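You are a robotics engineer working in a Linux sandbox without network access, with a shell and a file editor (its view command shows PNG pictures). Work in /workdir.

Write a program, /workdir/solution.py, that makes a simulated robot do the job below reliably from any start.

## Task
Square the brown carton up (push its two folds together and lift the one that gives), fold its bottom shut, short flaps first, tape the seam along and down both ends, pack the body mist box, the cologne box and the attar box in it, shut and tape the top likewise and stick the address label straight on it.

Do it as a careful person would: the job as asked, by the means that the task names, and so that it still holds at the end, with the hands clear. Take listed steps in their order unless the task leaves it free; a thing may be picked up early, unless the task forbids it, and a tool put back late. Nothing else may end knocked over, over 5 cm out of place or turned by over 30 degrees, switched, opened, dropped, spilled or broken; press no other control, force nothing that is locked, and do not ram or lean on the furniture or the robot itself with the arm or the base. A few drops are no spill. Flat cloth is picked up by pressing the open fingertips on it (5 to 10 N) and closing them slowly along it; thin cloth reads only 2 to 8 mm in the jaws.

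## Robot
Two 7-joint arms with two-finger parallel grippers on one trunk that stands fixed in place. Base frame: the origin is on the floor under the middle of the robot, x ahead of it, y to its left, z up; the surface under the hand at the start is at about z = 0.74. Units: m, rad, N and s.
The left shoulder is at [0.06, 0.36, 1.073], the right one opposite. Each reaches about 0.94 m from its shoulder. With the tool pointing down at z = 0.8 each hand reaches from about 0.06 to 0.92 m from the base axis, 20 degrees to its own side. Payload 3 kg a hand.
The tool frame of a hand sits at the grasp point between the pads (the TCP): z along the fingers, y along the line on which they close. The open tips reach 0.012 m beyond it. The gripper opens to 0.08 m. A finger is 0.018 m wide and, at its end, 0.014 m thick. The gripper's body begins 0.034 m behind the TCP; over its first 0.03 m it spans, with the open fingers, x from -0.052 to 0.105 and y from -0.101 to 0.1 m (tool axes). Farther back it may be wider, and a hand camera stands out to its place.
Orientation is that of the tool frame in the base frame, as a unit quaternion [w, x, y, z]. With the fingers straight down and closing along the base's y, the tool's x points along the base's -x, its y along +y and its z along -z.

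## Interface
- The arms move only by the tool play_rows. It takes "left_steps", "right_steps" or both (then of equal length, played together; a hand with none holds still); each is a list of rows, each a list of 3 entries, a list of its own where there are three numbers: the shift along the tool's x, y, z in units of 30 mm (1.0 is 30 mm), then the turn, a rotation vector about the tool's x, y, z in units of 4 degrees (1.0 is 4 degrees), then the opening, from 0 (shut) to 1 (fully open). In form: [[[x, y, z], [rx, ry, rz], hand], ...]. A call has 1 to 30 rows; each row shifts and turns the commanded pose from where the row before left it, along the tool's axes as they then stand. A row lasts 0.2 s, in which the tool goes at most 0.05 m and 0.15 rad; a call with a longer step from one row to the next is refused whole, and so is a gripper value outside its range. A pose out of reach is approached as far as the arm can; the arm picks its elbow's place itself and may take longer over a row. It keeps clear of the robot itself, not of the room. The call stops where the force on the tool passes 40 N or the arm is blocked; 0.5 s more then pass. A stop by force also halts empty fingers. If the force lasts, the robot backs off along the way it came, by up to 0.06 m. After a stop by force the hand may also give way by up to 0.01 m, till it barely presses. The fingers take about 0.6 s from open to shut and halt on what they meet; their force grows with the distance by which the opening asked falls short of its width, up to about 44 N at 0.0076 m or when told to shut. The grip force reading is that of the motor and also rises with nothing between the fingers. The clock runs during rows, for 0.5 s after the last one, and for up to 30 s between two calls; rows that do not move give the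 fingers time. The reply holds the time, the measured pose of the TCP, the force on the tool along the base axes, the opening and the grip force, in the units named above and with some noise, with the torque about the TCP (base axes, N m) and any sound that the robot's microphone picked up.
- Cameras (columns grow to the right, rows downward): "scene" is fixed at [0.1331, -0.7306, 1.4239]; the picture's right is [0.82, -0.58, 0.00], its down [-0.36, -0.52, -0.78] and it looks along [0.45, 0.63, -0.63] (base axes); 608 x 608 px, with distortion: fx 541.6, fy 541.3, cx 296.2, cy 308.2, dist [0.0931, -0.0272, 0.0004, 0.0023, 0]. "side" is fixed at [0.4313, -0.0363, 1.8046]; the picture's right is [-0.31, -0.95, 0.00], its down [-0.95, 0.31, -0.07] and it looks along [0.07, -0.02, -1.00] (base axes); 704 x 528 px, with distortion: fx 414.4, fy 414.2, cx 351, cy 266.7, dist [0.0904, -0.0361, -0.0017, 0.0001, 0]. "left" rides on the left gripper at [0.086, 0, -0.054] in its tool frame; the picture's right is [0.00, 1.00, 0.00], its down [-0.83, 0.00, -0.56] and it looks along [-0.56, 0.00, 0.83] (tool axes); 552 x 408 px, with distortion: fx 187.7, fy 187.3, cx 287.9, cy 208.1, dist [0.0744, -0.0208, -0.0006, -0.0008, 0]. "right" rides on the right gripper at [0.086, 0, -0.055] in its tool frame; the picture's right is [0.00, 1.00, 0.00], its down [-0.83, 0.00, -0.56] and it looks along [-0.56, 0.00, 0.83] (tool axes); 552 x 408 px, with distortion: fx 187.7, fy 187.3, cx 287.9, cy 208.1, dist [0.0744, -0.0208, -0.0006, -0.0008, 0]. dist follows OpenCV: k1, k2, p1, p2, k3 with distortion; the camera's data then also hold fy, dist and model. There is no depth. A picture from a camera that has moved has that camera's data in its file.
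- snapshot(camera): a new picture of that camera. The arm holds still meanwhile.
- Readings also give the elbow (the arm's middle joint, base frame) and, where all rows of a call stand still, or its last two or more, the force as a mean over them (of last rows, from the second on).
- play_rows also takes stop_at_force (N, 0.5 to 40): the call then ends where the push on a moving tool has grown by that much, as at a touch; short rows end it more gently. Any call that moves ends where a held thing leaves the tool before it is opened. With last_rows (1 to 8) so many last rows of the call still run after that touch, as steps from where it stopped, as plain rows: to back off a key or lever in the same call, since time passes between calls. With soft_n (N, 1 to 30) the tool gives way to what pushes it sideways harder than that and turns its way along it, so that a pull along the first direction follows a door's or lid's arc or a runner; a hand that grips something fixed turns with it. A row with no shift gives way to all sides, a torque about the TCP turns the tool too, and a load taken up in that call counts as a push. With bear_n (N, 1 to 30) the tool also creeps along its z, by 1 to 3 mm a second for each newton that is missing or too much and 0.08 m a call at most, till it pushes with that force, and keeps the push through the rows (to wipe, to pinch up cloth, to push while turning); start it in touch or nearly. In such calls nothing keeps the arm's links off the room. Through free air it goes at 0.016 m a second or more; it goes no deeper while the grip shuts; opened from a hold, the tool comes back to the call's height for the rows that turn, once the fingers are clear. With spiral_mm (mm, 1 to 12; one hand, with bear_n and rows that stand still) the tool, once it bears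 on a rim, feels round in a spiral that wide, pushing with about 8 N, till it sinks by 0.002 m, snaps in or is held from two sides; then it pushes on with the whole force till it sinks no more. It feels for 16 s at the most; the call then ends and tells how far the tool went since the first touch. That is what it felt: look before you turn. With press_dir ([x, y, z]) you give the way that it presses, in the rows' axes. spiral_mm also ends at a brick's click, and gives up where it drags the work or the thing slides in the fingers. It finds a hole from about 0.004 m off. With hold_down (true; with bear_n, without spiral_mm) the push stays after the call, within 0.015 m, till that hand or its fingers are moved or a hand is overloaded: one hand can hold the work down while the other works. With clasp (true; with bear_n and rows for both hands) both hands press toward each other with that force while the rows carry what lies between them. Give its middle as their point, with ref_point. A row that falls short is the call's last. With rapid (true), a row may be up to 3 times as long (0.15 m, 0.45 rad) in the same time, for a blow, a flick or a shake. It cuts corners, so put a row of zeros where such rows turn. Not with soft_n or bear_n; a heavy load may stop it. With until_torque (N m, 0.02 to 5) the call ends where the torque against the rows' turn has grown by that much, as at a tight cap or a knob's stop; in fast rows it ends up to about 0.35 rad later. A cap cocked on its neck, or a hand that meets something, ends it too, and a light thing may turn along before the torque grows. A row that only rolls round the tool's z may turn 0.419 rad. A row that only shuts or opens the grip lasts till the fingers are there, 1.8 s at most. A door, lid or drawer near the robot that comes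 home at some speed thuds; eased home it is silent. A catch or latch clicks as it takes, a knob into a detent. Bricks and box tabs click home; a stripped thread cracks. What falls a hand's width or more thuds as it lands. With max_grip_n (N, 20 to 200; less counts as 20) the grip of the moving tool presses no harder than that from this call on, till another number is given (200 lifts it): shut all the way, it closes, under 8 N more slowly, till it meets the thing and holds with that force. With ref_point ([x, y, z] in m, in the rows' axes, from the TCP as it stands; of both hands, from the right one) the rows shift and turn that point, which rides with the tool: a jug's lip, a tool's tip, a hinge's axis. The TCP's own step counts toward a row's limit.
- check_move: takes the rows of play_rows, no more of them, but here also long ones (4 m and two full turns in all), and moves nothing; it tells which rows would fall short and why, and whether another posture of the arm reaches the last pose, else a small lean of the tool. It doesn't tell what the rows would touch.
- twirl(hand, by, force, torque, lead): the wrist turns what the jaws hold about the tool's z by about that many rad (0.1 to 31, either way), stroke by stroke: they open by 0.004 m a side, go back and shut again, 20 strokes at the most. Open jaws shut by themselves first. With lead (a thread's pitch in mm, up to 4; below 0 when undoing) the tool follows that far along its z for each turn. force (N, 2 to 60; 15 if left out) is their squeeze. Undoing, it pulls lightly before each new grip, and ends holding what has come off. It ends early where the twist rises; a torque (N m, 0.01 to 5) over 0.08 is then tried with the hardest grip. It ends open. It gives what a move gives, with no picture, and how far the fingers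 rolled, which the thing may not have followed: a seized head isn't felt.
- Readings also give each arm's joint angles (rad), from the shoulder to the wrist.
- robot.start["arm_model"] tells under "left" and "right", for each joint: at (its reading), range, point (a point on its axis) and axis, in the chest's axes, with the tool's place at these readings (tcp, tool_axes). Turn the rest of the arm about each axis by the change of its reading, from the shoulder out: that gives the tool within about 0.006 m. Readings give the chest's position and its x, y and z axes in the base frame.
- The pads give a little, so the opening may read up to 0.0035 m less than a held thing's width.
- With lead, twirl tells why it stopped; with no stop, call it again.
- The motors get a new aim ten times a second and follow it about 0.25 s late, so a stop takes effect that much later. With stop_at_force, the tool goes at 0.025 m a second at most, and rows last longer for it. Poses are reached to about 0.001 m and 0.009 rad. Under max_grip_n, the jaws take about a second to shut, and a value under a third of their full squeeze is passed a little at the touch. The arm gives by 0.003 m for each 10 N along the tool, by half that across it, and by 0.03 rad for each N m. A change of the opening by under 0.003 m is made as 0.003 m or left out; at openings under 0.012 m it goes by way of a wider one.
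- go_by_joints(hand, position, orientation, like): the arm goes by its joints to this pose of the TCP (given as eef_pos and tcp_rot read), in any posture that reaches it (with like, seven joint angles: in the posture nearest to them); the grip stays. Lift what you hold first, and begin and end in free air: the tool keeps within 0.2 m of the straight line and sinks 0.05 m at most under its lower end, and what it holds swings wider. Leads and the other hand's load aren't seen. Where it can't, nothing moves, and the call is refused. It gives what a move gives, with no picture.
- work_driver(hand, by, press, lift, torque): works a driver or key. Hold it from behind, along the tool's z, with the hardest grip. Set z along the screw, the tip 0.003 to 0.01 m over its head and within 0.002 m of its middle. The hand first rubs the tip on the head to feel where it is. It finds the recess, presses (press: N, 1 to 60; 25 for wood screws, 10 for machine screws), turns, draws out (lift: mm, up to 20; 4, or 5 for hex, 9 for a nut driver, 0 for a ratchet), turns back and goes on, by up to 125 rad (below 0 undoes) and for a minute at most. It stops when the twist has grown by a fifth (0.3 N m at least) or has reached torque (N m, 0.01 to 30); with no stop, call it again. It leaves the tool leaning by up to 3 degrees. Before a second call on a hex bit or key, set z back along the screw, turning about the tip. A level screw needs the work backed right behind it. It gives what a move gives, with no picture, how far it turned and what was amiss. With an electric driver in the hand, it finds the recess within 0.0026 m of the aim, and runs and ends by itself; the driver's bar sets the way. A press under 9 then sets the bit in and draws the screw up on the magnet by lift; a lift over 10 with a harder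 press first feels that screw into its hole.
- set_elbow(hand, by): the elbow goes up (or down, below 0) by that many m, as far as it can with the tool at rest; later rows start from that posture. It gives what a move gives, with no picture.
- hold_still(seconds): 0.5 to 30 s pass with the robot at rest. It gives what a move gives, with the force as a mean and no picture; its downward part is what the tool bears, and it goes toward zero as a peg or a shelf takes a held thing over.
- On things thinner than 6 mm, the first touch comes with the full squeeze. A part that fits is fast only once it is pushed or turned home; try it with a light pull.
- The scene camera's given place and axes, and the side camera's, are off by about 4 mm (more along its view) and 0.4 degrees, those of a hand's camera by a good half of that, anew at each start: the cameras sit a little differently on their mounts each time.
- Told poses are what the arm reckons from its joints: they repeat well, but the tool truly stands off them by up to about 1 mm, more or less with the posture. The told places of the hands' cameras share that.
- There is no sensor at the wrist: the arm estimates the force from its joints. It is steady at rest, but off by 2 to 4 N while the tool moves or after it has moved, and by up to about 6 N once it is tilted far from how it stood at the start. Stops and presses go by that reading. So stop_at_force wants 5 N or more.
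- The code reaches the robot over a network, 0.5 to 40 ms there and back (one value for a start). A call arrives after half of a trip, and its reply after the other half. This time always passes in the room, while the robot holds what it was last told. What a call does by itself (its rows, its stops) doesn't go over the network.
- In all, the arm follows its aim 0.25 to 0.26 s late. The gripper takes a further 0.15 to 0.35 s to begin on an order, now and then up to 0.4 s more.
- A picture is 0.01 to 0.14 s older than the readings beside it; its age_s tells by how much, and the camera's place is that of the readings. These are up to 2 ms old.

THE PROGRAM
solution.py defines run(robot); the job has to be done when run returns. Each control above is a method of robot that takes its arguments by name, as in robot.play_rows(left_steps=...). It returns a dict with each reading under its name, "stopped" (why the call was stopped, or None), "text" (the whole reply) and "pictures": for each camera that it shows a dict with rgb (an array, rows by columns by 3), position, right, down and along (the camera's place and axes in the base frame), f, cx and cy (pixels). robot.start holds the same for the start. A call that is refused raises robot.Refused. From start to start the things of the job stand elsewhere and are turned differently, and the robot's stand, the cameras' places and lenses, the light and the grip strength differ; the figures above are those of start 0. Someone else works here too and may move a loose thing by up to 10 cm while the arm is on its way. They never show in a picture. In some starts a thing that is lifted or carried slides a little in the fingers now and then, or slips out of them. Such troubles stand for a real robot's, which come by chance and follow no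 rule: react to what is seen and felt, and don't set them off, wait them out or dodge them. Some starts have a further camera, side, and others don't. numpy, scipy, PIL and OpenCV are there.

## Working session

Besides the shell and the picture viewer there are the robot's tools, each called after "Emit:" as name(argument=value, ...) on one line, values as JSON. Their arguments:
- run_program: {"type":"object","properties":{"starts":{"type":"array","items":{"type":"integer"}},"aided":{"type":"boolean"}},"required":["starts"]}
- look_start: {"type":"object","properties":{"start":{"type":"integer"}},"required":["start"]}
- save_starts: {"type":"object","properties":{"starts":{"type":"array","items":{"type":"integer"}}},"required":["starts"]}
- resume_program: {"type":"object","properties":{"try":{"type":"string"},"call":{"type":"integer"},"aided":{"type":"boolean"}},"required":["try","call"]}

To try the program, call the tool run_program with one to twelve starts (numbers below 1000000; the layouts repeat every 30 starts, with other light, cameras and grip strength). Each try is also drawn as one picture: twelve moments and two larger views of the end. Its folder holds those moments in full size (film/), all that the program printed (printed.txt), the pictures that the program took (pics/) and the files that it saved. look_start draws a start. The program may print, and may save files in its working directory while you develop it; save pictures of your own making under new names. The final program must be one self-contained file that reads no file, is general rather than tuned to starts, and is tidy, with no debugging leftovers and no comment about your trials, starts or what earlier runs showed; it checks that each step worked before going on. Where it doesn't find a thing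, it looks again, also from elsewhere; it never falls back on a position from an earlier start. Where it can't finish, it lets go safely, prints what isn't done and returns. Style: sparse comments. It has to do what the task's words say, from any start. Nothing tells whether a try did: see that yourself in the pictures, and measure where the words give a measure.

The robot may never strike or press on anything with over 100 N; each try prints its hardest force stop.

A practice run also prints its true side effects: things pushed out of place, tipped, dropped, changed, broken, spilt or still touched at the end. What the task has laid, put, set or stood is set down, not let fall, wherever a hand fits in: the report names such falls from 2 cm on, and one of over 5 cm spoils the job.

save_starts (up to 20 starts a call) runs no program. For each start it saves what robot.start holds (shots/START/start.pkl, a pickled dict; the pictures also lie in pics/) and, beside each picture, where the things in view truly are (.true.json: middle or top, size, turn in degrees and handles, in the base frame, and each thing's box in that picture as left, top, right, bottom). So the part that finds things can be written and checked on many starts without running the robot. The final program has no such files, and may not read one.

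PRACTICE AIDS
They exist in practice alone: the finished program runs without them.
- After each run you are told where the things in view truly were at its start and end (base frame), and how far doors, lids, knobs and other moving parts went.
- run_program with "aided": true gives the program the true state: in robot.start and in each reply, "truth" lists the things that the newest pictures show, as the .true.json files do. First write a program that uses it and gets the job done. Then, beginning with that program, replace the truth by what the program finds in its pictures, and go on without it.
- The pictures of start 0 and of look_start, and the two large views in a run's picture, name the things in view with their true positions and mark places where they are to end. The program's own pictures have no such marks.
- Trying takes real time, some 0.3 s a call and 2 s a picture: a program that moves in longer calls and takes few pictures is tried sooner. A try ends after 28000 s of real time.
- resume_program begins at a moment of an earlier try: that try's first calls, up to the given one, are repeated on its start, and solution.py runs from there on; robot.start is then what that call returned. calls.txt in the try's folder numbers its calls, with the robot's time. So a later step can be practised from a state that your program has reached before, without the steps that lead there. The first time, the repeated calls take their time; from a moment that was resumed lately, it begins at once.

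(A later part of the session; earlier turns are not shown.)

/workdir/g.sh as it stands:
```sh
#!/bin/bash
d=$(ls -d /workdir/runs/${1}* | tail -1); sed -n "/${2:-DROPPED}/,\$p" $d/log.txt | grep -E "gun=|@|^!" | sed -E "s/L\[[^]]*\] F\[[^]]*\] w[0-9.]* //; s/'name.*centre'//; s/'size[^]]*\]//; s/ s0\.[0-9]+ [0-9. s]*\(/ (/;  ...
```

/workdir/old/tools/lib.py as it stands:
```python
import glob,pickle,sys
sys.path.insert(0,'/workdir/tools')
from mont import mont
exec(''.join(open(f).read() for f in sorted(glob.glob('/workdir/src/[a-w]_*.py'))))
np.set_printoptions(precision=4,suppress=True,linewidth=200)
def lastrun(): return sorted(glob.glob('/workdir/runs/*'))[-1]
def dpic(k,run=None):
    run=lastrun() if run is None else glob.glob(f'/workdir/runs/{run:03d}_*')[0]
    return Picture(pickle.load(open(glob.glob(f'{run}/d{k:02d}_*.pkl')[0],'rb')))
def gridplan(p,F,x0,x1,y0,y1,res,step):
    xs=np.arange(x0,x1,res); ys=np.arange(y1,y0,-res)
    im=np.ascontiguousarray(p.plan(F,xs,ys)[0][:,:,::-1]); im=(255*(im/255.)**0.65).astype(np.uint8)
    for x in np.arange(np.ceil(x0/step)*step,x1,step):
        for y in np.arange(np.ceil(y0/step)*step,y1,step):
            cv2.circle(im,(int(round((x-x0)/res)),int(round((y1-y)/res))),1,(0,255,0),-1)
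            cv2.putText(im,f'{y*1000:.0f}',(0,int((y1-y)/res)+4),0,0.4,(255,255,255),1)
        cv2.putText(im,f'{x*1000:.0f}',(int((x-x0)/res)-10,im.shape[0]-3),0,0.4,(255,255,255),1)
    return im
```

```bash
cd /workdir && grep -E "roller lost" -A34 runs/079_start118/log.txt | grep -v "^pic" | sed -E 's/ t=[0-9.]+//' | cut -c1-130 | head -22; grep -E "@is_taped|fail" runs/079_start118/log.txt; grep -E "^#(16[3-9]|17[0-9]) " runs/079_start118/log.txt | sed -E 's/ t=[0-9.]+//' | cut -c1-120; ls runs/079_start118/*fail*.png runs/079_start118/*after*.png; cat tools/roll.py | head -20
```

```text
!FAILED the roller lost the carton shut tape roll_tape roll
#198 put_down.let_go L[0.485,-0.0332,0.9289] F[0,-1,14] w0.0799 R[0.3014,-0.1643,1.0954] F[-1,2,-8] w0.0228 
#199 put_down.let_go R[0.301,-0.1646,1.1501] F[-1,0,-9] w0.0228 | gun=[339,-149,1133]y20t90
#200 carry.put R[0.6191,-0.6045,0.839] F[-1,1,-6] w0.0221 heard: snap | gun=[663,-600,849]y-11t47
#201 carry.put R[0.6194,-0.6033,0.8106] F[-1,2,-6] w0.0221 | gun=[663,-599,821]y-11t46
#202 put.put_down R[0.6321,-0.5886,0.7768] F[-1,-1,-4] w0.0221 | gun=[673,-569,779]y3t11
#203 put.put_down R[0.6338,-0.5858,0.7704] F[1,-3,2] w0.0221 | gun=[673,-563,769]y8t0
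#204 put.put_down R[0.6331,-0.5857,0.7709] F[0,-2,0] w0.0422 
#205 put.put_down R[0.6334,-0.5855,0.8895] F[0,-1,-3] w0.0422 
#206 back_off.let_go L[0.4762,-0.0108,0.9549] F[1,-1,-1] w0.0799 R[0.6336,-0.5856,0.9291] F[0,-1,-1] w0.0422 
#207 back_off.let_go R[0.6343,-0.5857,1.0491] F[0,1,-1] w0.0422 
#208 back_off.let_go R[0.4795,-0.3401,1.0995] F[-1,0,-1] w0.0422 
#209 back_off.let_go L[0.4765,-0.0103,1.0497] F[1,0,-1] w0.0799 
#210 back_off.let_go L[0.4799,0.3298,1.0992] F[1,-1,0] w0.0799 
#211 look_from.measure_carton L[0.5577,0.0878,1.1076] F[-1,-1,0] w0.0799 R[0.5586,-0.2663,1.1065] F[0,0,-2] w0.0799 
#212 look_from.measure_carton/J R[0.5585,-0.2664,1.1075] F[0,0,-2] w0.0799 
@carton 34 s0.46 0.84 0.82 (0.504,-0.089,-159) err -0,-0,-0.1 skew 0 [84, 85, 83, 86]
#215 is_taped.g L[0.4795,0.3298,1.0996] F[0,-1,0] w0.0799 R[0.4804,-0.3307,1.0996] F[1,1,-2] w0.0799 
#216 look_from.is_taped L[0.628,-0.0417,1.0495] F[0,-1,0] w0.0799 
#217 look_from.is_taped L[0.6285,-0.0417,0.9548] F[0,0,0] w0.0799 
#219 is_taped.g L[0.6287,-0.0416,1.0495] F[-1,-1,0] w0.0799 
#220 is_taped.g L[0.4796,0.3297,1.1003] F[0,-1,-1] w0.0799 R[0.4806,-0.3303,1.1] F[1,0,-1] w0.0799 
pic 32 fail scene 
@is_taped 36 False
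@is_taped 43 True
pic 60 fail scene 
@is_taped 93 True
#163 carry.tape R[0.724,-0.008,1.1479] F[-1,0,-6] w0.0221 | gun=[725,-7,1102]y-160t90
#165 tape.shut R[0.7237,-0.0077,1.0243] F[0,0,-8] w0.0221 | gun=[725,-6,979]y-160t90
#166 hop.roll_tape R[0.7118,-0.0118,1.0246] F[0,1,-9] w0.0221 | gun=[713,-10,979]y-160t90
#167 press.touch R[0.7006,-0.0157,1.0242] F[2,1,-8] w0.0221 | gun=[702,-14,978]y-161t90
#168 press.roll R[0.7001,-0.0162,1.0247] F[3,3,-6] w0.0265 heard: rip | gun=[701,-15,976]y-161t91
#169 press.roll R[0.6998,-0.0163,1.0421] F[2,3,-8] w0.0265 heard: rip | gun=[701,-15,994]y-161t91
#170 press.roll R[0.6994,-0.0163,1.0429] F[3,4,-7] w0.0275 
#171 press.roll R[0.6981,-0.0166,1.0608] F[2,4,-9] w0.0275 heard: rip | gun=[699,-15,1012]y-161t90
#172 press.roll R[0.6976,-0.0165,1.0613] F[3,4,-8] w0.0286 
#173 hop.roll_tape R[0.6698,-0.0269,1.0976] F[-1,1,-6] w0.0221 heard: rip | gun=[670,-26,1044]y-160t90
#174 press.roll R[0.6703,-0.0269,1.0884] F[-1,2,1] w0.0235 heard: rip | gun=[667,-27,1036]y-160t90
#175 press.roll R[0.6451,-0.0361,1.0941] F[0,3,-1] w0.0238 heard: rip | gun=[645,-35,1042]y-160t90
#176 press.roll R[0.6155,-0.0474,1.0985] F[1,2,0] w0.0241 heard: rip | gun=[618,-46,1047]y-159t90
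#177 roll_tape.tape L[0.4754,-0.0973,0.9577] F[0,-1,0] w0.0452 
#178 roll_tape.tape L[0.481,-0.0227,0.9694] F[0,0,0] w0.0799 
#179 roll_tape.tape/J L[0.4812,-0.0233,0.969] F[0,0,0] w0.0799 
runs/079_start118/d032_fail_scene.png
runs/079_start118/d046_after3_scene.png
runs/079_start118/d060_fail_scene.png
runs/079_start118/d102_after11_scene.png
exec(open('/workdir/tools/lib.py').read())
import re
d=glob.glob('/workdir/runs/'+sys.argv[1]+'*')[0] if len(sys.argv)>1 else lastrun(); lo,hi=(map(int,sys.argv[2:4]) if len(sys.argv)>2 else (0,9999))
log=open(d+'/log.txt').read().split('\n'); Ks={}; tail={}
for l in log:
    if l.startswith('@carton') and 'NOT' not in l: K=eval(re.search(r'\(.*?\)',l)[0])
    m=re.match(r'!?#(\d+) ',l)
    if m and 'K' in dir(): Ks[int(m[1])]=K; tail[int(m[1])]=re.sub(r'gun=\S+|heard: |\|','',re.split(r' w0\.\d+',l)[-1]).strip()[:70]
top=UPENDED
for r,aim,kw in track(d):
    if 'touch' in r['where']: top=UPENDED if meas(r,R)[2,3]>0.975 else UPRIGHT
    if lo<=r['call']<=hi and 'tape' in r['where']+'tape'*('roll' in r['where']) and not re.match('hover|take|put',r['where']):
        if 'right_steps' not in kw: print(r['call'],'L',np.round(r['left_wrist_force']).astype(int).tolist(),tail[r['call']]); continue
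        m=meas(r,R); rol=inv(GUN_GRIP)@pose(ROLLER); k=Ks[r['call']]
        if 'touch' in r['where']: top=UPENDED if (m@rol)[2,3]>0.83 else UPRIGHT
        K=flat_pose(*k[:2],top+SHUT,k[2]); a,b=[(inv(K)@t@rol)[[0,2],3]*1000 for t in (aim[R],m)]
        print(r['call'],r['where'][:4],b.round().astype(int).tolist(),'lag',(a-b).round(1).tolist(),'F',(np.array(r['right_wrist_force'])@K[:3,:3]).round().astype(int).tolist(),round(r['right_grip_width']*1e4),tail[r['call']])
```

```bash
cd /workdir && cat src/j_job.py
```

```text
# ---------------------------------------------------------------- the job

def need(condition, trouble):
    if not condition:
        raise Failed(trouble)


def hands(pair):
    return dict(zip(HANDS, pair))


class Roller:
    """Leads the gun's roller over the carton with a steady push, and learns from the push where both truly are.

    The push twists the gun in the fingers. That pries weak fingers apart, which then bear more, like a soft spring.
    """

    def __init__(self, arms, carton):
        self.arms, self.carton = arms, carton
        self.offsets, self.doubt = np.zeros(3), np.diag([0.004, 0.003, 0.003]) ** 2
        self.point, self.idle, self.slack = UP_FIRST_END[0], None, None
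        self.strength = 0.024 * arms.squeeze(R)

    @staticmethod
    def effect(slope):
        """How the offsets (the roller's along and across the gun, the carton's along the seam) move the contact."""
        return vec((cos(slope), sin(slope), -1), (0, 0, 0), (sin(slope), -cos(slope), 0))

    @staticmethod
    def lever(point):
        return 0.179 * sin(point[3] + 10 - point[2])

    def twist(self, point, force):
        return force * self.lever(point) - 0.28 * cos(point[3] - 10)

    def give(self, point):
        return 0.00025 + 0.033 * self.lever(point) ** 2

    def hand(self, point, force=0.0, clear=0.0):
        """The pose to ask for, so that arm and fingers, yielding to the force, have the roller at the point."""
        t, twist = rolling(*point, 0.00025 * force - clear), self.twist(point, force)
        pry = math.copysign(0.44 * math.log(max(1, abs(twist) / self.strength)), twist)
        bend = turn(Y, deg(0.033 * force * self.lever(point) + pry), t[:3, 3])
        return self.carton @ pose(-self.effect(point[3]) @ self.offsets) @ bend @ t

    def learn(self, point, excess):
        row = vec(cos(point[2]), 0, sin(point[2])) @ self.effect(point[3])
        gain = self.doubt @ row / (row @ self.doubt @ row + (0.0004 + self.give(point)) ** 2)
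        self.offsets += gain * excess
        self.doubt += 0.0006 ** 2 * np.eye(3) - np.outer(gain, row @ self.doubt)

    def lag(self, point):
        roller = apply(self.carton @ rolling(*point) @ inv(GUN_GRIP), ROLLER)
        return roller - apply(self.arms.measured(R) @ inv(self.arms.aim[R]), roller)

    def hop(self, points):
        """Goes without pressing, as round an edge where the roller would catch, and notes the readings in free air."""
        self.arms.move(right=[self.hand(point, clear=clear) for *point, clear in points], speed=0.03, spin=0.25, rest=2)
        self.idle, self.slack = self.arms.force(R), self.lag(points[-1][:4])

    def press(self, point, force):
        """Returns the push: from the force reading, and on a long lever rather from how far the roller lags."""
        arms, give, self.point = self.arms, self.give(point), point
        arms.move(right=self.hand(point, force), speed=0.03, spin=0.25, rest=2)
        need(arms.width(R) > 0.015, "the tape gun slipped out of the fingers")
        pushes = self.idle - arms.force(R), (self.lag(point) - self.slack) / give
        facing = self.carton[:3, :3] @ vec(cos(point[2]), 0, sin(point[2]))
        push = np.average(pushes, 0, [0.0007 ** 2, give ** 2]) @ facing
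        self.learn(point, (push - force) * give - 0.001 * (push < 1.5))
        return push

    def touch(self, point):
        need(any(self.press(point, 2.5) > 1.5 for _ in range(10)), "the roller did not meet the carton")

    def force(self, point):
        """Enough for the tape to stick, and more where the fingers bear it."""
        return max([5] + [force for force in range(6, 11) if abs(self.twist(point, force)) < 0.85 * self.strength])

    def roll(self, points):
        """The tape is heard to rip off its roll as long as it sticks."""
        more, stuck = 1.0, False
        for point in points:
            force = self.force(point)
            while self.press(point, more * force) < force * (0.8 if "rip" in self.arms.heard else 1.1):
                more *= 1.08
                need(more < 1.7, "the roller lost the carton")
            stuck, self.arms.heard = stuck or "rip" in self.arms.heard, ""
        need(stuck, "the tape did not stick")

    def cut(self):
        for point in CUTTING:
            self.press(point, 5)
            if self.arms.heard.endswith("snap"):
                return
        raise Failed("the tape was not cut")

    def leave(self):
        self.arms.move(right=[self.hand(self.point, clear=clear) for clear in (0.005, 0.035)], speed=0.05, spin=0.3)


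class Job:
    """Each step can be begun anew after a failure."""

    def __init__(self, robot):
        self.arms = Arms(robot)
        self.scene = Scene(self.arms)
        self.loose, self.loads, self.homes, self.lost = list(BOXES), {}, {}, []
        self.stands, self.rooms, self.parked = {}, {}, {}
        self.middle, self.upright, self.aloft = None, False, False

    def steps(self):
        return [("finding the things", self.look), ("squaring the carton up", self.erect),
                ("folding the short bottom flaps", self.fold_short), ("shutting and taping the bottom", self.shut),
                ("turning the carton over", self.turn_over), ("opening the top", self.splay),
                *(("packing the " + name, functools.partial(self.pack, name)) for name in BOXES),
                ("folding the short top flaps", self.fold_short), ("shutting and taping the top", self.shut),
                ("sticking the label on", self.stick_label)]

    def attempt(self, step, tries=6):
        for left in reversed(range(tries)):
            try:
                return step()
            except Failed:
                self.let_go()
                if not left or self.loads:
                    raise

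    def let_go(self):
        for _ in range(4):
            with contextlib.suppress(Failed):
                try:
                    return self.put_down()
                finally:
                    self.back_off()

    def put_down(self):
        arms = self.arms
        if self.aloft:
            drop = min(arms.aim[h][2, 3] for h in HANDS) - TABLE - 0.105
            arms.feel(6, **{h: above(arms.aim[h], -drop) for h in HANDS})
            self.aloft = False
        arms.move(**arms.aim, rest=4)
        for hand, (name, width, _) in list(self.loads.items()):
            if arms.width(hand) < width - 0.007:
                self.lost.append(self.loads.pop(hand)[0])
            else:
                arms.rise(hand, level=TABLE + 0.25 if name in BOXES else 1.15)
                self.put(hand, self.homes[name])

    def back_off(self):
        arms = self.arms
        for hand in HANDS:
            if arms.width(hand) < 0.03 and hand not in self.loads:
                arms.grip([hand], 0.05)
        arms.feel(15, **{h: arms.aim[h] @ shift(z=-0.04) for h in HANDS})
        for hand in R, L:
            try:
                arms.rest(hand)
            except Failed:
                arms.unwind(hand, freely=arms.aim[hand][2, 3] > TABLE + 0.1)
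                raise

    # ------------------------------------------------------------ room to work

    def look(self):
        scene = self.scene
        scene.survey([GUN, "label", "leaflet", "flat carton", *BOXES])
        self.middle = flat_pose(max(0.53, scene.near + 0.12), 0, TABLE + 0.26, -90)
        for stage, beside in ("bottom", None), ("erect", "bottom"), ("pack", None), ("top", "pack"), ("turned", "pack"):
            rim, yaws, keys, body = STAGES[stage]
            near = self.stands.get(beside, self.middle)
            stand = scene.best_stand(rim, yaws, lambda frames: self.fitness(stage, frames) - detours(near, frames))
            way = scene.way(stand, near, carton_shape(rim)) if beside else stand
            self.stands[stage] = stand
            self.rooms[stage] = np.vstack([room_for(stand, keys), moved(stand, body), moved(way, carton_shape(rim))])
        del self.rooms["top"]

    def fitness(self, stage, frames):
        """How well the stage can be worked with the carton in each frame, and the gun and the label be taken."""
        scene, chain = self.scene, self.arms.chains[R]
        scores = [scene.rate(frames, *STAGES[stage][2:])]
        if stage in ("bottom", "top"):
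            at_gun = balls(chain.links(chain.postures(scene.places[GUN] @ GUN_GRIP)[0])[0], GIRTH / 2)
            scores.append([clearance(at_gun, [(t @ ON_SEAM, (0.06, 0.1, 0.25))]) / 0.03 for t in frames])
        if stage == "bottom":
            scores.append(np.maximum(scene.rate(frames, LIFTING), scores[0] - 0.8))
        if stage == "top":
            at_label = moved(scene.places["label"] @ vec(shift(0.05), pose()) @ LABEL_GRIP, hand_shape(0.04))
            scores.append([clearance(at_label, carton_blocks(t, SPLAYED)[:1]) / 0.02 for t in frames])
        return np.min(scores, 0)

    def settle(self, stage):
        """Carries the open carton by its long flaps, just over the table, to where the stage is worked."""
        arms, scene, goal = self.arms, self.scene, self.stands[stage]
        for _ in range(4):
            scene.measure_carton()
            self.make_room()
            if alike(scene.carton, goal, 0.012, 4) or np.abs(scene.flaps[2:]).max() > 28:
                return
            way = scene.way(scene.carton, goal, carton_shape(goal[2, 3]))
            arms.reach(*scene.carton @ pinching(0.035), grip=0.07)
            need(not arms.feel(8, **hands(scene.carton @ pinching(0))), "the fingers came down on the carton")
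            arms.grip(HANDS, 0, 20)
            need(min(map(arms.width, HANDS)) > 0.001, "the fingers missed the flaps")
            arms.both([t @ pinching(0.008) for t in way] + [goal @ pinching(0)], speed=0.08, spin=0.5, rest=1)
            arms.grip(HANDS, 0.06)
            scene.carton, scene.flaps[2:] = goal, 0
        raise Failed("the carton could not be carried to its place")

    def make_room(self):
        for _ in range(6):
            if not self.attempt(self.park):
                return

    def park(self):
        """Moves aside a box that is in the way, or that the hand could not take for packing. False if there is none."""
        scene = self.scene
        self.find_lost()
        room, later = np.vstack(list(self.rooms.values())), carton_blocks(self.stands["pack"], SPLAYED)
        todo, kept = [], {}
        for name in self.loose:
            place = scene.places[name]
            score, grip = self.best_grip(name, PACKING_GRIPS, scene.blocks(name, "flat carton") + later)
            score = min(score, clearance(room, [(place @ shift(z=BOX[2]), BOX)]) / 0.04)
            if score < (0 if place is self.parked.get(name) else 0.4):
                todo.append(name)
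            else:
                kept[name] = moved(place @ grip, hand_shape(0.07))
        stuck = [name for name in todo if self.best_grip(name, PARKING_GRIPS, scene.around(*BOXES))[0] < -0.3]
        if stuck:
            self.lost.append(stuck[0])
            self.draw_out(L, stuck[0], 6, lambda end: clearance(moved(end, BOX_SHAPE), scene.around(*BOXES)))
        elif todo:
            near = [n for n in self.loose if any(gap(scene.places[n], scene.places[k])[0] < 0.17 for k in todo)]
            name = max(near, key=lambda n: min(0.5, self.best_grip(n, PARKING_GRIPS)[0]) + 0.45 * (n in todo))
            grip = self.take_box(name, PARKING_GRIPS)
            room = np.vstack([room, *(hand for other, hand in kept.items() if other != name)])
            self.parked[name] = above(scene.parking(name, grip, room, later), scene.places[name][2, 3] - TABLE)
            self.put(L, self.parked[name])
        return bool(todo)

    def draw_out(self, hand, name, force, gain):
        """Slides a thing that the hand has no room to take, with the fingertips on its top, to where it gains most."""
        arms, scene, place = self.arms, self.scene, self.scene.places[name]

        def merit(way):
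            end = way[-1] @ inv(way[0]) @ place
            room = clearance(moved(way, hand_shape(0.015)), scene.around(name))
            margin = arms.chains[hand].postures(way)[1].min()
            return 3 * min(0.03, room) + min(0.1, margin) + scene.on_table(end[None, :2, 3])[0] + gain(end)

        way = max((drawing(name, place, rot(Z, yaw)[:, 0]) for yaw in range(0, 360, 15)), key=merit)
        arms.reach(**{hand: above(way[-1], 0.02)}, grip=0.015)
        need(not arms.feel(10, **{hand: way[0]}), f"the hand cannot get at the {name}")
        depth = arms.press({hand: way[0]}, {hand: -Z}, force, 0.0004, reach=0.025, first=0.004)[hand]
        arms.move(**{hand: above(way[-1], -depth - 0.002)}, speed=0.04)

    # ------------------------------------------------------------ taking and putting

    def find_lost(self):
        if self.lost:
            if self.scene.carton is not None and GUN not in self.lost:
                self.scene.measure_carton()
            self.scene.survey(self.lost)
            self.arms.rest(*HANDS)
            if GUN in self.lost:
                self.fetch_gun()
            self.lost = []

    def way_home(self, place, handy):
        """The hand's best way with the fallen gun, and how good that is. It may be turned over at the handy spot."""
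        scene, blocks, upturned = self.scene, self.scene.around(GUN), place[2, 2] < 0

        def merit(way):
            return min(0.5, *scene.rate(way, AT_GUN, blocks=blocks))

        spots = [self.homes[GUN], handy] if upturned else [self.homes[GUN]]
        goals = [spot @ turn(Z, yaw) for spot in spots for yaw in (0, 30, -30, 60, -60, 90)]
        room = moved([pose(), shift(0.17 * upturned)], GUN_SHAPE)
        goals.sort(key=lambda goal: clearance(moved(goal, room), blocks) < 0)
        grips = [(camera, lean) for lean in (0, 22) for camera in (-X, X)]
        way = max((fetching(place, goal, *grip) for goal in goals for grip in grips), key=merit)
        return way, merit(way)

    def fetch_gun(self):
        """Brings the fallen gun back to its place, in more than one go if it has to be turned over or round."""
        scene, handy = self.scene, shift(max(0.53, self.scene.near + 0.12), -0.47, TABLE)

        def gain(end):
            return 3 * min(0.02, clearance(moved(end, GUN_SHAPE), scene.around(GUN))) - gap(handy, end)[0]

        for _ in range(8):
            place = scene.places[GUN]
            if np.less(gap(place, self.homes[GUN]), (0.04, 0.25)).all():
                return
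            way, score = self.way_home(place, handy)
            if score < 0.1 and gap(handy, place)[0] > 0.07:
                self.draw_out(R, GUN, 12, gain)
            else:
                self.move_gun(place, *way)
            scene.survey([GUN], [R])
        raise Failed("the fallen tape gun could not be brought back")

    def move_gun(self, place, grip, *way):
        arms = self.arms
        arms.reach(right=above(grip, 0.05), grip=0.08)
        if not self.grasp(R, grip, 0.07, (0.017, 0.036), 200 if place[2, 2] > -0.5 else 20):
< truncated lines 311-479 >
...    arms.both([flat @ at_folds(0.007), flat @ at_folds(0)], speed=0.012, rest=2)
        arms.both(flat @ lifting_fold(5), speed=0.012)
        arms.both([flat @ lifting_fold(angle) for angle in range(10, 26, 5)], speed=0.04, rest=2)
        need((arms.force(R) - arms.force(L)) @ flat[:3, 0] > 9, "the fold did not come up")
        return flat

    def erect(self):
        arms, scene = self.arms, self.scene
        if scene.carton is not None:
            return
        flat = self.squeeze()
        ends = [apply(t, (-0.009, 0, TIP)) for t in lifting_fold(25)]
        slope = deg(math.asin(unit(ends[1] - ends[0])[2]))
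        low = flat @ pose((ends[0] + ends[1]) / 2, rot(Y, -slope))
        frames = [above(low, z) for z in (0.025, 0.05, 0.075)]
        frames += [blend(frames[-1], self.middle, min(1, f)) for f in np.arange(1, 16) / 5]
        angles = np.interp(range(18), (0, 7, 10, 17), (28, 38, 55, 100))
        tilts = [(np.interp(a, (25, 55, 100), (8 - slope, 20, 90)), np.interp(a, (25, 55, 100), (20 + slope, 30, 90)))
                 for a in angles]
        self.aloft = True
        arms.both([frame @ between_folds(a, tilt) for frame, a, tilt in zip(frames, angles, tilts)] + [
            self.middle @ between_folds(OVERBEND - 12)], speed=0.08, spin=0.5)
        arms.both(self.middle @ between_folds(OVERBEND), speed=0.015)
        line = self.stands["erect"] @ FOLD_LINE
        frames = [self.middle @ turn(X, -roll) for roll in range(10, 91, 10)]
        frames += [blend(frames[-1], above(line, 0.1), f) for f in (0.25, 0.5, 0.75, 1)] + [above(line, 0.02)]
        arms.both([frame @ between_folds(OVERBEND) for frame in frames], speed=0.08, spin=0.5)
        arms.both([line @ between_folds(OVERBEND), line @ between_folds(60, gap_width=0.02)], speed=0.04)
        scene.carton, self.aloft = self.stands["erect"], False
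        del scene.places["flat carton"], self.rooms["flat"]
        self.withdraw(turn(X, -90) @ between_folds(90, gap_width=0.1))

    def withdraw(self, pair):
        """Level hands turn down again only where they point across their forearms, lest a wrist lock."""
        self.arms.reach(*above(self.middle, 0.11) @ pair, level=TABLE + 0.37)
        self.arms.rest(*HANDS)

    # ------------------------------------------------------------ folding and taping

    def fold_short(self):
        scene = self.scene
        for _ in range(4):
            scene.measure_carton()
            if scene.flaps[:2].min() < 62:
                self.push_short()
            elif scene.flaps[2:].min() < -25:
                self.raise_long()
            else:
                return
        raise Failed("the flaps did not stay folded")

    def push_short(self):
        """Bends the short flaps well past shut, since they spring back, and leaves along their arc."""
        arms, scene = self.arms, self.scene
        way = [(-0.02, 0.045), (0.028, 0.032), (0.028, 0), (0.024, -0.02 if self.upright else -0.024),
               (0.04, -0.014), (0.042, 0.004), (0.035, 0.03), (0.02, 0.1)]
        way = [scene.carton @ pushing(*point, tilt=20 * self.upright)
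               for point in [(-0.08, 0.02), (-0.06, 0.02), (-0.045, 0.028)] * self.upright + way]
        arms.reach(*way[0], grip=0.08)
        arms.both(way[1:-4], speed=0.04, rest=10)
        arms.both(way[-4:], speed=0.05)
        scene.flaps[:2], scene.skew = 80, 0.0

    def raise_long(self):
        arms, scene = self.arms, self.scene
        arms.reach(*scene.carton @ raising(-65), grip=0.06)
        arms.both([scene.carton @ raising(angle) for angle in range(-55, 16, 10)], speed=0.04, rest=10)
        arms.both([scene.carton @ raising(angle) for angle in (0, -15, -30, -45)], speed=0.06)
        scene.flaps[2:] = -10

    def shut(self):
        arms, scene = self.arms, self.scene
        self.settle("top" if self.upright else "bottom")
        if scene.flaps[2:].min() < 40:
            self.fold_long()
            scene.measure_carton()
        if scene.flaps[2:].min() < 75 or not scene.is_taped():
            self.hold_seam()
            self.tape()
            need(scene.is_taped(), "the tape does not lie along the seam and down both ends")
        self.tidy_gun()
        arms.rest(*HANDS)

    def hold_seam(self):
        arms, scene = self.arms, self.scene
        arms.rest(R)
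        on_seam = scene.carton @ ON_SEAM
        arms.reach(above(on_seam, 0.055), level=on_seam[2, 3] + 0.1, grip=0.08)
        arms.play({L: [(above(on_seam, z), np.interp(z, (0.005, 0.045), (0.045, 0.08)))
                       for z in np.linspace(0.05, 0, 13)]})
        self.hold(on_seam, 20)
        scene.flaps[:] = 90
        scene.measure_carton([R])

    def fold_long(self):
        """Pushes one long flap after the other shut by its edge; they spring back half way."""
        arms, scene = self.arms, self.scene
        carton = scene.carton

        def edge(out, first, last):
            return [carton @ on_edge(out, angle) for angle in np.linspace(first, last, 2 + int(abs(last - first) / 12))]

        near, far = np.where(scene.flaps[2:] > 20, scene.flaps[2:], np.minimum(scene.flaps[2:], 0)) - 12
        arms.reach(carton @ ON_SHORT_FLAPS, carton @ shift(y=0.05, z=0.03) @ on_edge(Y, far), grip=0.08)
        arms.move(right=carton @ on_edge(Y, far), speed=0.08)
        arms.move(right=edge(Y, far, 56), speed=0.035, rest=1)
        arms.move([above(arms.aim[L], 0.03), carton @ OVER_NEAR_FLAP], speed=0.1)
        arms.reach(carton @ shift(y=-0.02) @ on_edge(-Y, near), level=carton[2, 3] + 0.1)
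        arms.move(right=edge(Y, 56, 88), speed=0.035)
        arms.move(edge(-Y, near, 28), speed=0.035, rest=2)
        arms.move(right=edge(Y, 88, 40) + [carton @ shift(y=0.06, z=0.05) @ on_edge(Y, 40)], speed=0.08)
        arms.move(edge(-Y, 28, 88), speed=0.035, rest=15)
        arms.move(edge(-Y, 88, 40), speed=0.08)
        scene.flaps[2:] = 50

    def hold(self, start, force):
        """The left hand, which already bears on the flaps, goes down until it holds the carton with that force."""
        for depth in np.arange(0.002, 0.016, 0.0015):
            self.arms.move(above(start, -depth), speed=0.02, rest=2)
            if self.arms.force(L)[2] > force - 3:
                return
        raise Failed("the hand did not come down on the flaps")

    def tape(self):
        arms, carton = self.arms, self.scene.carton
        self.take_gun()
        roller = Roller(arms, carton)
        start = roller.hand(UP_FIRST_END[0], clear=0.025)
        self.carry(R, at_height(start, carton[2, 3] + 0.24))
        need(self.scene.gun_sits_right(), "the tape gun has slid in the fingers")
        arms.sink(arms.aim[R][2, 3] - start[2, 3], right=start)
        try:
            self.roll_tape(roller)
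        finally:
            roller.leave()
        arms.move(above(arms.aim[L], 0.1), above(arms.aim[R], 0.1), speed=0.12)
        arms.move(right=carton @ rolling(0, 0.1, -90, -105), speed=0.15)
        self.put(R, self.homes[GUN])

    def roll_tape(self, roller):
        """The left hand holds the carton all along, and steps off the seam when the roller has the flaps."""
        arms, carton = self.arms, self.scene.carton
        arms.heard = ""
        roller.hop([(*UP_FIRST_END[0], 0.012)])
        roller.touch(UP_FIRST_END[0])
        roller.roll(UP_FIRST_END)
        roller.hop(ROUND_FIRST_EDGE)
        roller.roll(ONTO_SEAM)
        arms.move(above(arms.aim[L], 0.04), speed=0.05)
        arms.travel(carton @ shift(0, -0.01, 0.04) @ BESIDE_SEAM, grip=0.08)
        arms.move([above(carton @ BESIDE_SEAM, 0.015), carton @ BESIDE_SEAM], speed=0.05)
        self.hold(carton @ BESIDE_SEAM, 16)
        roller.roll(ALONG_SEAM)
        roller.hop(ROUND_SECOND_EDGE)
        roller.touch(DOWN_SECOND_END[0])
        roller.roll(DOWN_SECOND_END)
        roller.cut()

    # ------------------------------------------------------------ packing

    def swivel(self, goal):
        """Moves the upended carton, which has no flaps to be taken by, between the fingertips of both hands."""
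        arms, scene, start = self.arms, self.scene, self.scene.carton
        arms.reach(*start @ hugging(0.025), grip=0.04)
        arms.press(hands(start @ hugging(0.006)), {L: start[:3, 1], R: -start[:3, 1]}, 9, 0.0003, first=0.006)
        hold = inv(start) @ vec(arms.aim[L], arms.aim[R])
        way = [above(t, 0.008) for t in scene.way(start, goal, carton_shape(UPENDED))]
        arms.both([t @ hold for t in (*way, goal)] + [goal @ hugging(0.025)], speed=0.04, spin=0.4)
        scene.carton = goal
        scene.measure_carton()

    def turn_over(self):
        arms, scene = self.arms, self.scene
        if self.upright:
            return
        scene.measure_carton()
        if scene.rate(scene.carton, LIFTING)[0] < -0.5:
            self.swivel(self.stands["erect"])
        start = scene.carton @ DIAGONAL
        end = self.stands["turned"] @ TURNED_DIAGONAL
        arms.reach(*above(self.middle, 0.11) @ clasping(0.1, 76), grip=0.036)
        arms.reach(*start @ clasping(0.025, 76))
        inward = {L: start[:3, 0], R: -start[:3, 0]}
        depth = arms.press(hands(start @ clasping(0.006, 76)), inward, 10, 0.0004, first=0.006)
        width = 0.006 - (depth[L] + depth[R]) / 2
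        frames = [blend(above(start, 0.11), self.middle, f) for f in np.linspace(0, 1, 5)]
        frames += [self.middle @ turn(X, -spin) for spin in range(20, 181, 20)]
        frames += [blend(frames[-1], above(end, 0.11), f) for f in (0.25, 0.5, 0.75, 1)]
        self.aloft = True
        arms.both([above(start, 0.043) @ clasping(width, 76), *(frame @ clasping(width, 90) for frame in frames),
                   above(end, 0.025) @ clasping(width, 104)], speed=0.08, spin=0.55)
        arms.both(end @ clasping(width, 104), speed=0.025, rest=2)
        arms.both(above(end, 0.002) @ clasping(0.025, 104), speed=0.04)
        scene.carton, scene.flaps[:], self.upright, self.aloft = self.stands["turned"], 0, True, False
        del self.rooms["bottom"]
        self.withdraw(turn(X, 180) @ clasping(0.1, 104))

    def splay(self):
        """Bends the top flaps out of the hand's way."""
        arms, scene = self.arms, self.scene
        self.settle("pack")
        for axis, most in (Y, -80), (X, -98):
            arms.reach(*scene.carton @ splaying(axis, 16), grip=0.04, level=TABLE + 0.25)
            arms.both([scene.carton @ splaying(axis, angle) for angle in np.linspace(0, most, 9)], speed=0.04, rest=5)
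            arms.both([scene.carton @ splaying(axis, angle) for angle in np.linspace(most, 0.35 * most, 4)], speed=0.06)
        scene.flaps[:] = SPLAYED
        scene.measure_carton()
        need((scene.flaps - SPLAYED).max() < 24, "the top flaps did not stay open")
        self.stands["pack"], self.rooms = scene.carton, {"pack": moved(scene.carton, SPLAYED_SHAPE)}
        arms.rest(*HANDS)

    def pack(self, name):
        arms, scene = self.arms, self.scene
        if name not in self.lost or not scene.is_packed(name):
            self.find_lost()
            if self.best_grip(name, PACKING_GRIPS)[0] < 0:
                self.make_room()
            goal = scene.carton @ BOX_PLACES[-len(self.loose)]
            self.take_box(name, PACKING_GRIPS)
            self.carry(L, above(goal, 0.18))
            arms.move(above(goal, 0.05), speed=0.1)
            arms.feel(10, left=goal)
            self.check_load(L)
            arms.grip([L], arms.width(L) + 0.01)
            self.lost.append(self.loads.pop(L)[0])
            need(scene.is_packed(name), f"the {name} is not in the carton")
        self.lost.remove(name)
        self.loose.remove(name)
        del scene.places[name]

    # ------------------------------------------------------------ the label

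    def take_label(self):
        """Pinches the label's corner from the side, or aslant if it is too far off. Returns how it is held."""
        arms = self.arms
        place = self.hover("label", lambda at: {R: at @ pose((0.02, -0.03, FEEDER + 0.13), axes(-Z, -Y))})
        slants = [(yaw, place @ turn(Z, yaw, LABEL_GRIP[:3, 3])) for yaw in range(0, -41, -8)]
        margins = arms.chains[R].postures([t @ shift(0.05) @ LABEL_GRIP for _, t in slants])[1]
        yaw, place = slants[np.minimum(0.05, margins).argmax()]
        arms.reach(right=place @ shift(0.05) @ LABEL_GRIP, grip=0.04, level=TABLE + 0.22)
        arms.move(right=place @ LABEL_GRIP, speed=0.04, rest=1)
        arms.move(right=above(place @ LABEL_GRIP, 0.006), speed=0.006, grip=0, max_grip_n=20, rest=3)
        peeling = [place @ shift(x, -0.002, z) @ LABEL_GRIP for x, z in ((0, 0.012), (0.003, 0.03), (0.008, 0.1))]
        arms.move(right=peeling, speed=0.03)
        return turn(Y, -yaw) @ LABEL_HELD

    def stick_label(self):
        arms, scene = self.arms, self.scene
        scene.measure_carton()
        arms.rest(*HANDS)
        if scene.see_label(scene.carton @ LABEL_PLACE) is None:
            arms.rest(L)
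            self.lay_label(self.take_label())
        lie = scene.see_label(scene.carton @ LABEL_PLACE)
        need(lie is not None and abs(yaw_of(lie)) < 8, "the label does not lie straight on the carton")
        arms.rest(*HANDS)

    def lay_label(self, held):
        """The right hand lays the label's free edge on, the left presses that down and then the rest."""
        arms, scene, carton = self.arms, self.scene, self.scene.carton
        arms.reach(right=carton @ labelling(0.03) @ LABEL_HELD @ inv(held), level=TABLE + 0.22)
        slide = scene.see_label(arms.measured(R) @ held)
        need(slide is not None, "the label is not in the fingers")
        mend = LABEL_HELD @ inv(held if alike(slide, pose(), 0.006, 4) else held @ slide)
        arms.travel(carton @ shift(y=-0.02, z=0.09) @ ON_LABEL, carton @ labelling(0.03) @ mend)
        arms.move(right=carton @ labelling(0.0005) @ mend, speed=0.03, rest=2)
        arms.move(above(carton @ ON_LABEL, 0.01), grip=0.03, speed=0.08)
        arms.press({L: above(carton @ ON_LABEL, 0.004)}, {L: -Z}, 5, 0.0004, first=0.003)
        arms.move(right=carton @ labelling(0.004) @ mend, grip=0.008, rest=5)
        arms.move(right=[carton @ labelling(0.002, back) @ mend for back in (0.012, 0.04)], speed=0.025)
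        arms.move(above(arms.aim[L], 0.02), carton @ labelling(0.05, 0.06), speed=0.06, grip=0.04)
        for across in 0.022, 0.044, -0.004:
            over = carton @ shift(y=across, z=0.004) @ ON_LABEL
            arms.move(above(over, 0.01), speed=0.06)
            arms.press({L: over}, {L: -Z}, 8, 0.0004, first=0.003)
            arms.move(above(over, 0.01), speed=0.06)
        arms.rest(*HANDS)


def run(robot):
    job = Job(robot)
    steps = job.steps()
    for k, (_, step) in enumerate(steps):
        try:
            job.attempt(step)
        except (Failed, robot.Refused) as trouble:
            print(f"Stopped: {trouble}. Not done: " + "; ".join(name for name, _ in steps[k:]) + ".")
            return
```

```bash
cd /workdir && cat src/dev.py && cat mk.sh && wc src/*.py
```

```text
# ---- DEV
import time as _time, pickle as _pickle, sys as _sys, traceback as _tb, zlib as _z, base64 as _b64
np.set_printoptions(precision=4, suppress=True, linewidth=200)
_LOG = open("log.txt", "w"); _REC = open("rec.pkl", "wb"); _T0 = _time.time()
_RESUME = _HOOK = None; _UPTO = 99; _STRICT = False; _FAILS = 4; _PEEK = ()
def log(*a):
    print(*a, file=_LOG); _LOG.flush()
def _where(n=2):
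    f = _sys._getframe(); out = []
    while f:
        if isinstance(f.f_locals.get('self'), (Job, Roller, Scene)) and f.f_code.co_name not in ('attempt', 'shoot') and f.f_code.co_name[0] not in '_<': out.append(f.f_code.co_name)
        f = f.f_back
    return '.'.join(out[:n])
class Spy:
    def __init__(s, robot):
        s._r = robot; s.start = robot.start; s.Refused = robot.Refused; s.n = s.fails = 0; s.truth = {}; s.fresh = set(); s.seen = {}; s.k = 0; s.last = robot.start; s.take(robot.start); s.brief(); s.tag = ''
    def take(s, r):
        if r.get("truth"):
            s.fresh = set()
            for t in r["truth"]:
                n = t["name"].replace("brown carton ", ""); s.truth[n] = t; s.fresh.add(n)
    def __getattr__(s, name):
        f = getattr(s._r, name)
        def g(**kw):
            s.n += 1
            try: r = f(**kw)
            except s.Refused as e:
                log(f"!#{s.n} {name} REFUSED {e}"); raise
            s.take(r)
            if "clock" in r:
                s.last = r; w = _where()
                _pickle.dump((name, kw, {**{k: v for k, v in r.items() if k != "pictures"}, 'call': s.n, 'where': w}), _REC); _REC.flush()
                extra = [l[:140] for l in r["text"].split("\n") if not l.startswith(("left_", "right_", "chest", "clock", "left joints", "right joints", "stops so far"))]
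                hs = [h for h in (L, R) if h + "_steps" in kw or kw.get("hand") == h] or [L, R]
                bad = any(not e.startswith('heard') or 'thud' in e for e in extra)
                log(f"{'!' * bad}#{s.n} {w}{'/J' * (name == 'go_by_joints')} t={r['clock']}", *[f"{h[0].upper()}{r[h+'_eef_pos']} F{np.round(r[h+'_wrist_force']).astype(int).tolist()} w{r[h+'_grip_width']}".replace(", ", ",") for h in hs], *extra, s.brief())
            return r
        return g
    def brief(s):
        out = []
        for n in sorted(s.fresh, key=lambda n: n.split()[1:2] + [n]):
            t = s.truth[n]
            if "now" in t: k, x, v = "".join(w[0] for w in n.split()[:2]), vec(t['now'] / 2.5), f"{t['now']:.0f}"
            else:
                c = t.get('centre', t.get('top')); k = n.replace("brown ", "").replace("red tape ", "").replace("address ", "")[:6]
                x = vec(*np.array(c) / 0.0015, t.get('yaw', 0) / 1.5, t.get('tilt', 0) / 1.5); v = f"{np.round(np.array(c) * 1000).astype(int).tolist()}y{t.get('yaw'):.0f}t{t.get('tilt')}".replace(" ", "")
            if k in ("bw", "lw", "inside"):
                if k == "inside" or "right wall" in s.fresh: continue
                a = t['now'] if k == 'lw' else 180 - t['now']; k, x, v = "rw", vec(a / 2.5), f"{a:.0f}"
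            if n in ("label feeder", "carton leaflet"): k = n[-6:]
            if k not in s.seen: s.seen[k] = x
            if np.abs(s.seen[k] - x).max() > 1: out.append(f"{k}={v}"); s.seen[k] = x
        return "| " + " ".join(out) if out else ""
    def snapshot(s, camera, tag=None):
        r = s.__getattr__("snapshot")(camera=camera); p = dict(r["pictures"][camera]); s.k += 1; tag = tag or _where()
        name = f"d{s.k:03d}_{tag}_{camera}"
        cv2.imwrite(name + ".png", p.pop("rgb")[:, :, ::-1]); p["truth"] = dict(s.truth); p["fresh"] = set(s.fresh); p["call"] = s.n
        if camera in HANDS: p['tool'] = s.job.arms.measured(camera); p['opening'] = s.job.arms.width(camera); sc = s.job.scene; p['belief'] = (sc.carton, sc.skew, sc.flaps.copy(), dict(sc.places))
        _pickle.dump(p, open(name + ".pkl", "wb")); log("pic", s.k, tag, camera, s.brief())
        return r
def _true(T, n):
    k = {'flat carton': 'brown carton', 'tape gun': 'red tape gun', 'label': 'address label', 'leaflet': 'carton leaflet'}.get(n, n)
    if k not in T: return None
    F = flat_pose(*T[k]['centre'], T[k]['yaw'] + 90 * ('box' in n))
    return F @ shift(0.07) if n == 'flat carton' else F
def _fmt(K): return f'({K[0,3]:.3f},{K[1,3]:.3f},{yaw_of(K):.0f})'
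def _err(K, T): return '' if T is None else f' err {(K[0,3]-T[0,3])*1000:.0f},{(K[1,3]-T[1,3])*1000:.0f},{wrap(yaw_of(K)-yaw_of(T),180):.1f}'
_see, _see_carton, _fit, _spot = Scene.see, Scene.see_carton, fit, spot; _Q = []
def fit(*a):
    r = _fit(*a); _Q.append(f'{r[1]:.2f}'); return r
def spot(*a):
    r = _spot(*a); _Q.append(f's{r[1]:.2f}'); return r
def _see2(self, name, *a, **k):
    _Q.clear(); r = _see(self, name, *a, **k)
    log('@see', name, *_Q, _fmt(self.places[name]) + _err(self.places[name], _true(self.arms.robot.truth, name)) if r else 'NOT SEEN'); return r
def _see_carton2(self, *a, **k):
    _Q.clear(); r = _see_carton(self, *a, **k); t = self.arms.robot.truth.get('brown carton')
    log('@carton', self.arms.robot.k, *_Q, _fmt(self.carton) + _err(self.carton, t and flat_pose(*t['centre'], t['yaw']) @ shift(-0.07 * sin(self.arms.robot.truth['right wall']['now'] - 90), math.copysign(0.0717, t['centre'][2] - 0.83))) + f' skew {self.skew:.0f} {self.flaps.round().astype(int).tolist()}' if r else 'NOT SEEN'); return r
Scene.see, Scene.see_carton = _see2, _see_carton2
def _watch(n):
    f = getattr(Scene, n)
    def g(self, *a):
        _Q.clear(); r = f(self, *a); log('@' + n, self.arms.robot.k, *[x for x in a if isinstance(x, str)], *_Q[-2:], _fmt(r) if np.ndim(r) else r); return r
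    setattr(Scene, n, g)
for _n in 'still_there', 'between_hands', 'is_taped', 'is_packed', 'see_label': _watch(_n)
_let_go = Job.let_go
def _let_go2(self):
    e = _sys.exc_info()[1]
    log('!FAILED', str(e)[:70], *[f.name for f in _tb.extract_tb(e.__traceback__) if f.name not in ('attempt', 'need', 'play', 'check', 'move')]); self.arms.robot.snapshot('scene', 'fail')
    self.arms.robot.fails += 1
    if _STRICT or self.arms.robot.fails > _FAILS: raise KeyError(e)
    _let_go(self)
Job.let_go = _let_go2
def run(robot):
    spy = Spy(robot); first = 0
    if _RESUME:
        st = _pickle.loads(_z.decompress(_b64.b64decode(_RESUME))); spy.start = st['start']; first = st['k']; spy.n = st['n']; spy.truth = st['truth']; spy.seen = st['seen']
    job = spy.job = Job(spy)
    if _RESUME:
        job.__dict__.update(st['job']); job.scene.__dict__.update(st['scene']); job.arms.__dict__.update(st['arms'])
    if _HOOK: job.arms.last = robot.start; job.arms.aim = {h: job.arms.measured(h) for h in HANDS}; job.arms.opening = {h: job.arms.width(h) for h in HANDS}; exec(_HOOK)
    strip = lambda r: {k: v for k, v in r.items() if k not in ('pictures', 'truth')}
    for k, (name, step) in list(enumerate(job.steps()))[first:_UPTO]:
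        job.arms.last = strip(job.arms.last); but = lambda o, *n: {a: b for a, b in o.__dict__.items() if a not in n}
        open(f'state{k:02d}.z', 'wb').write(_z.compress(_pickle.dumps(dict(k=k, n=spy.n, start=strip(spy.start), truth=spy.truth, seen=spy.seen, job=but(job, 'arms', 'scene'), scene=but(job.scene, 'arms'), arms=but(job.arms, 'robot', 'chains')))))
        log(f'== {k} {name} call {spy.n} real {_time.time() - _T0:.0f}', *([s[0] + _fmt(v) for s, v in job.stands.items()] if k == 1 else []))
        try: job.attempt(step)
        except (Failed, KeyError, robot.Refused) as e:
            print('Stopped at', k, name, str(e)[:100]); log('!STOP', k, repr(e)[:100]); return
        except Exception:
            log('!CRASH', _tb.format_exc()); raise
        if k in _PEEK: spy.snapshot('scene', f'after{k}')
    job.arms.rest(*HANDS); log('== done real', round(_time.time() - _T0))
def _sits(self):
    back = HANDLE + grid(np.linspace(-0.042, 0.015, 10), (-0.005, 0, 0.005), [0.013])
    v = share(self.shoot(R), "red", apply(self.arms.measured(R) @ inv(GUN_GRIP), back)).mean(); log('@sits', self.arms.robot.k, f'{v:.2f}'); return True
Scene.gun_sits_right = _sits
#!/bin/bash
# mk.sh "py settings" [rundir step] : dev build; prints the call number to resume from
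cd /workdir; cat src/[a-w]_*.py src/dev.py > solution.py; echo "$1" >> solution.py
if [ -n "$2" ]; then python3 - <<F
import zlib,base64,pickle,glob
d=glob.glob('runs/$2*')[0]; b=open(f'{d}/state{$3:02d}.z','rb').read(); print(d,'call',pickle.loads(zlib.decompress(b))['n']); open('solution.py','a').write(f'_RESUME={base64.b64encode(b)!r}\n')
F
fi
python3 -m py_compile solution.py
   127    373   2789 src/a_base.py
   104    656   5213 src/b_kin.py
   188   1171   9516 src/c_arms.py
   119    957   8051 src/dev.py
   196   1403   9219 src/e_poses.py
   192   1278  10220 src/f_cam.py
    91    611   4949 src/g_looks.py
   327   2196  18008 src/h_scene.py
    53    445   3769 src/i_keys.py
   765   4043  38630 src/j_job.py
  2162  13133 110364 total
```

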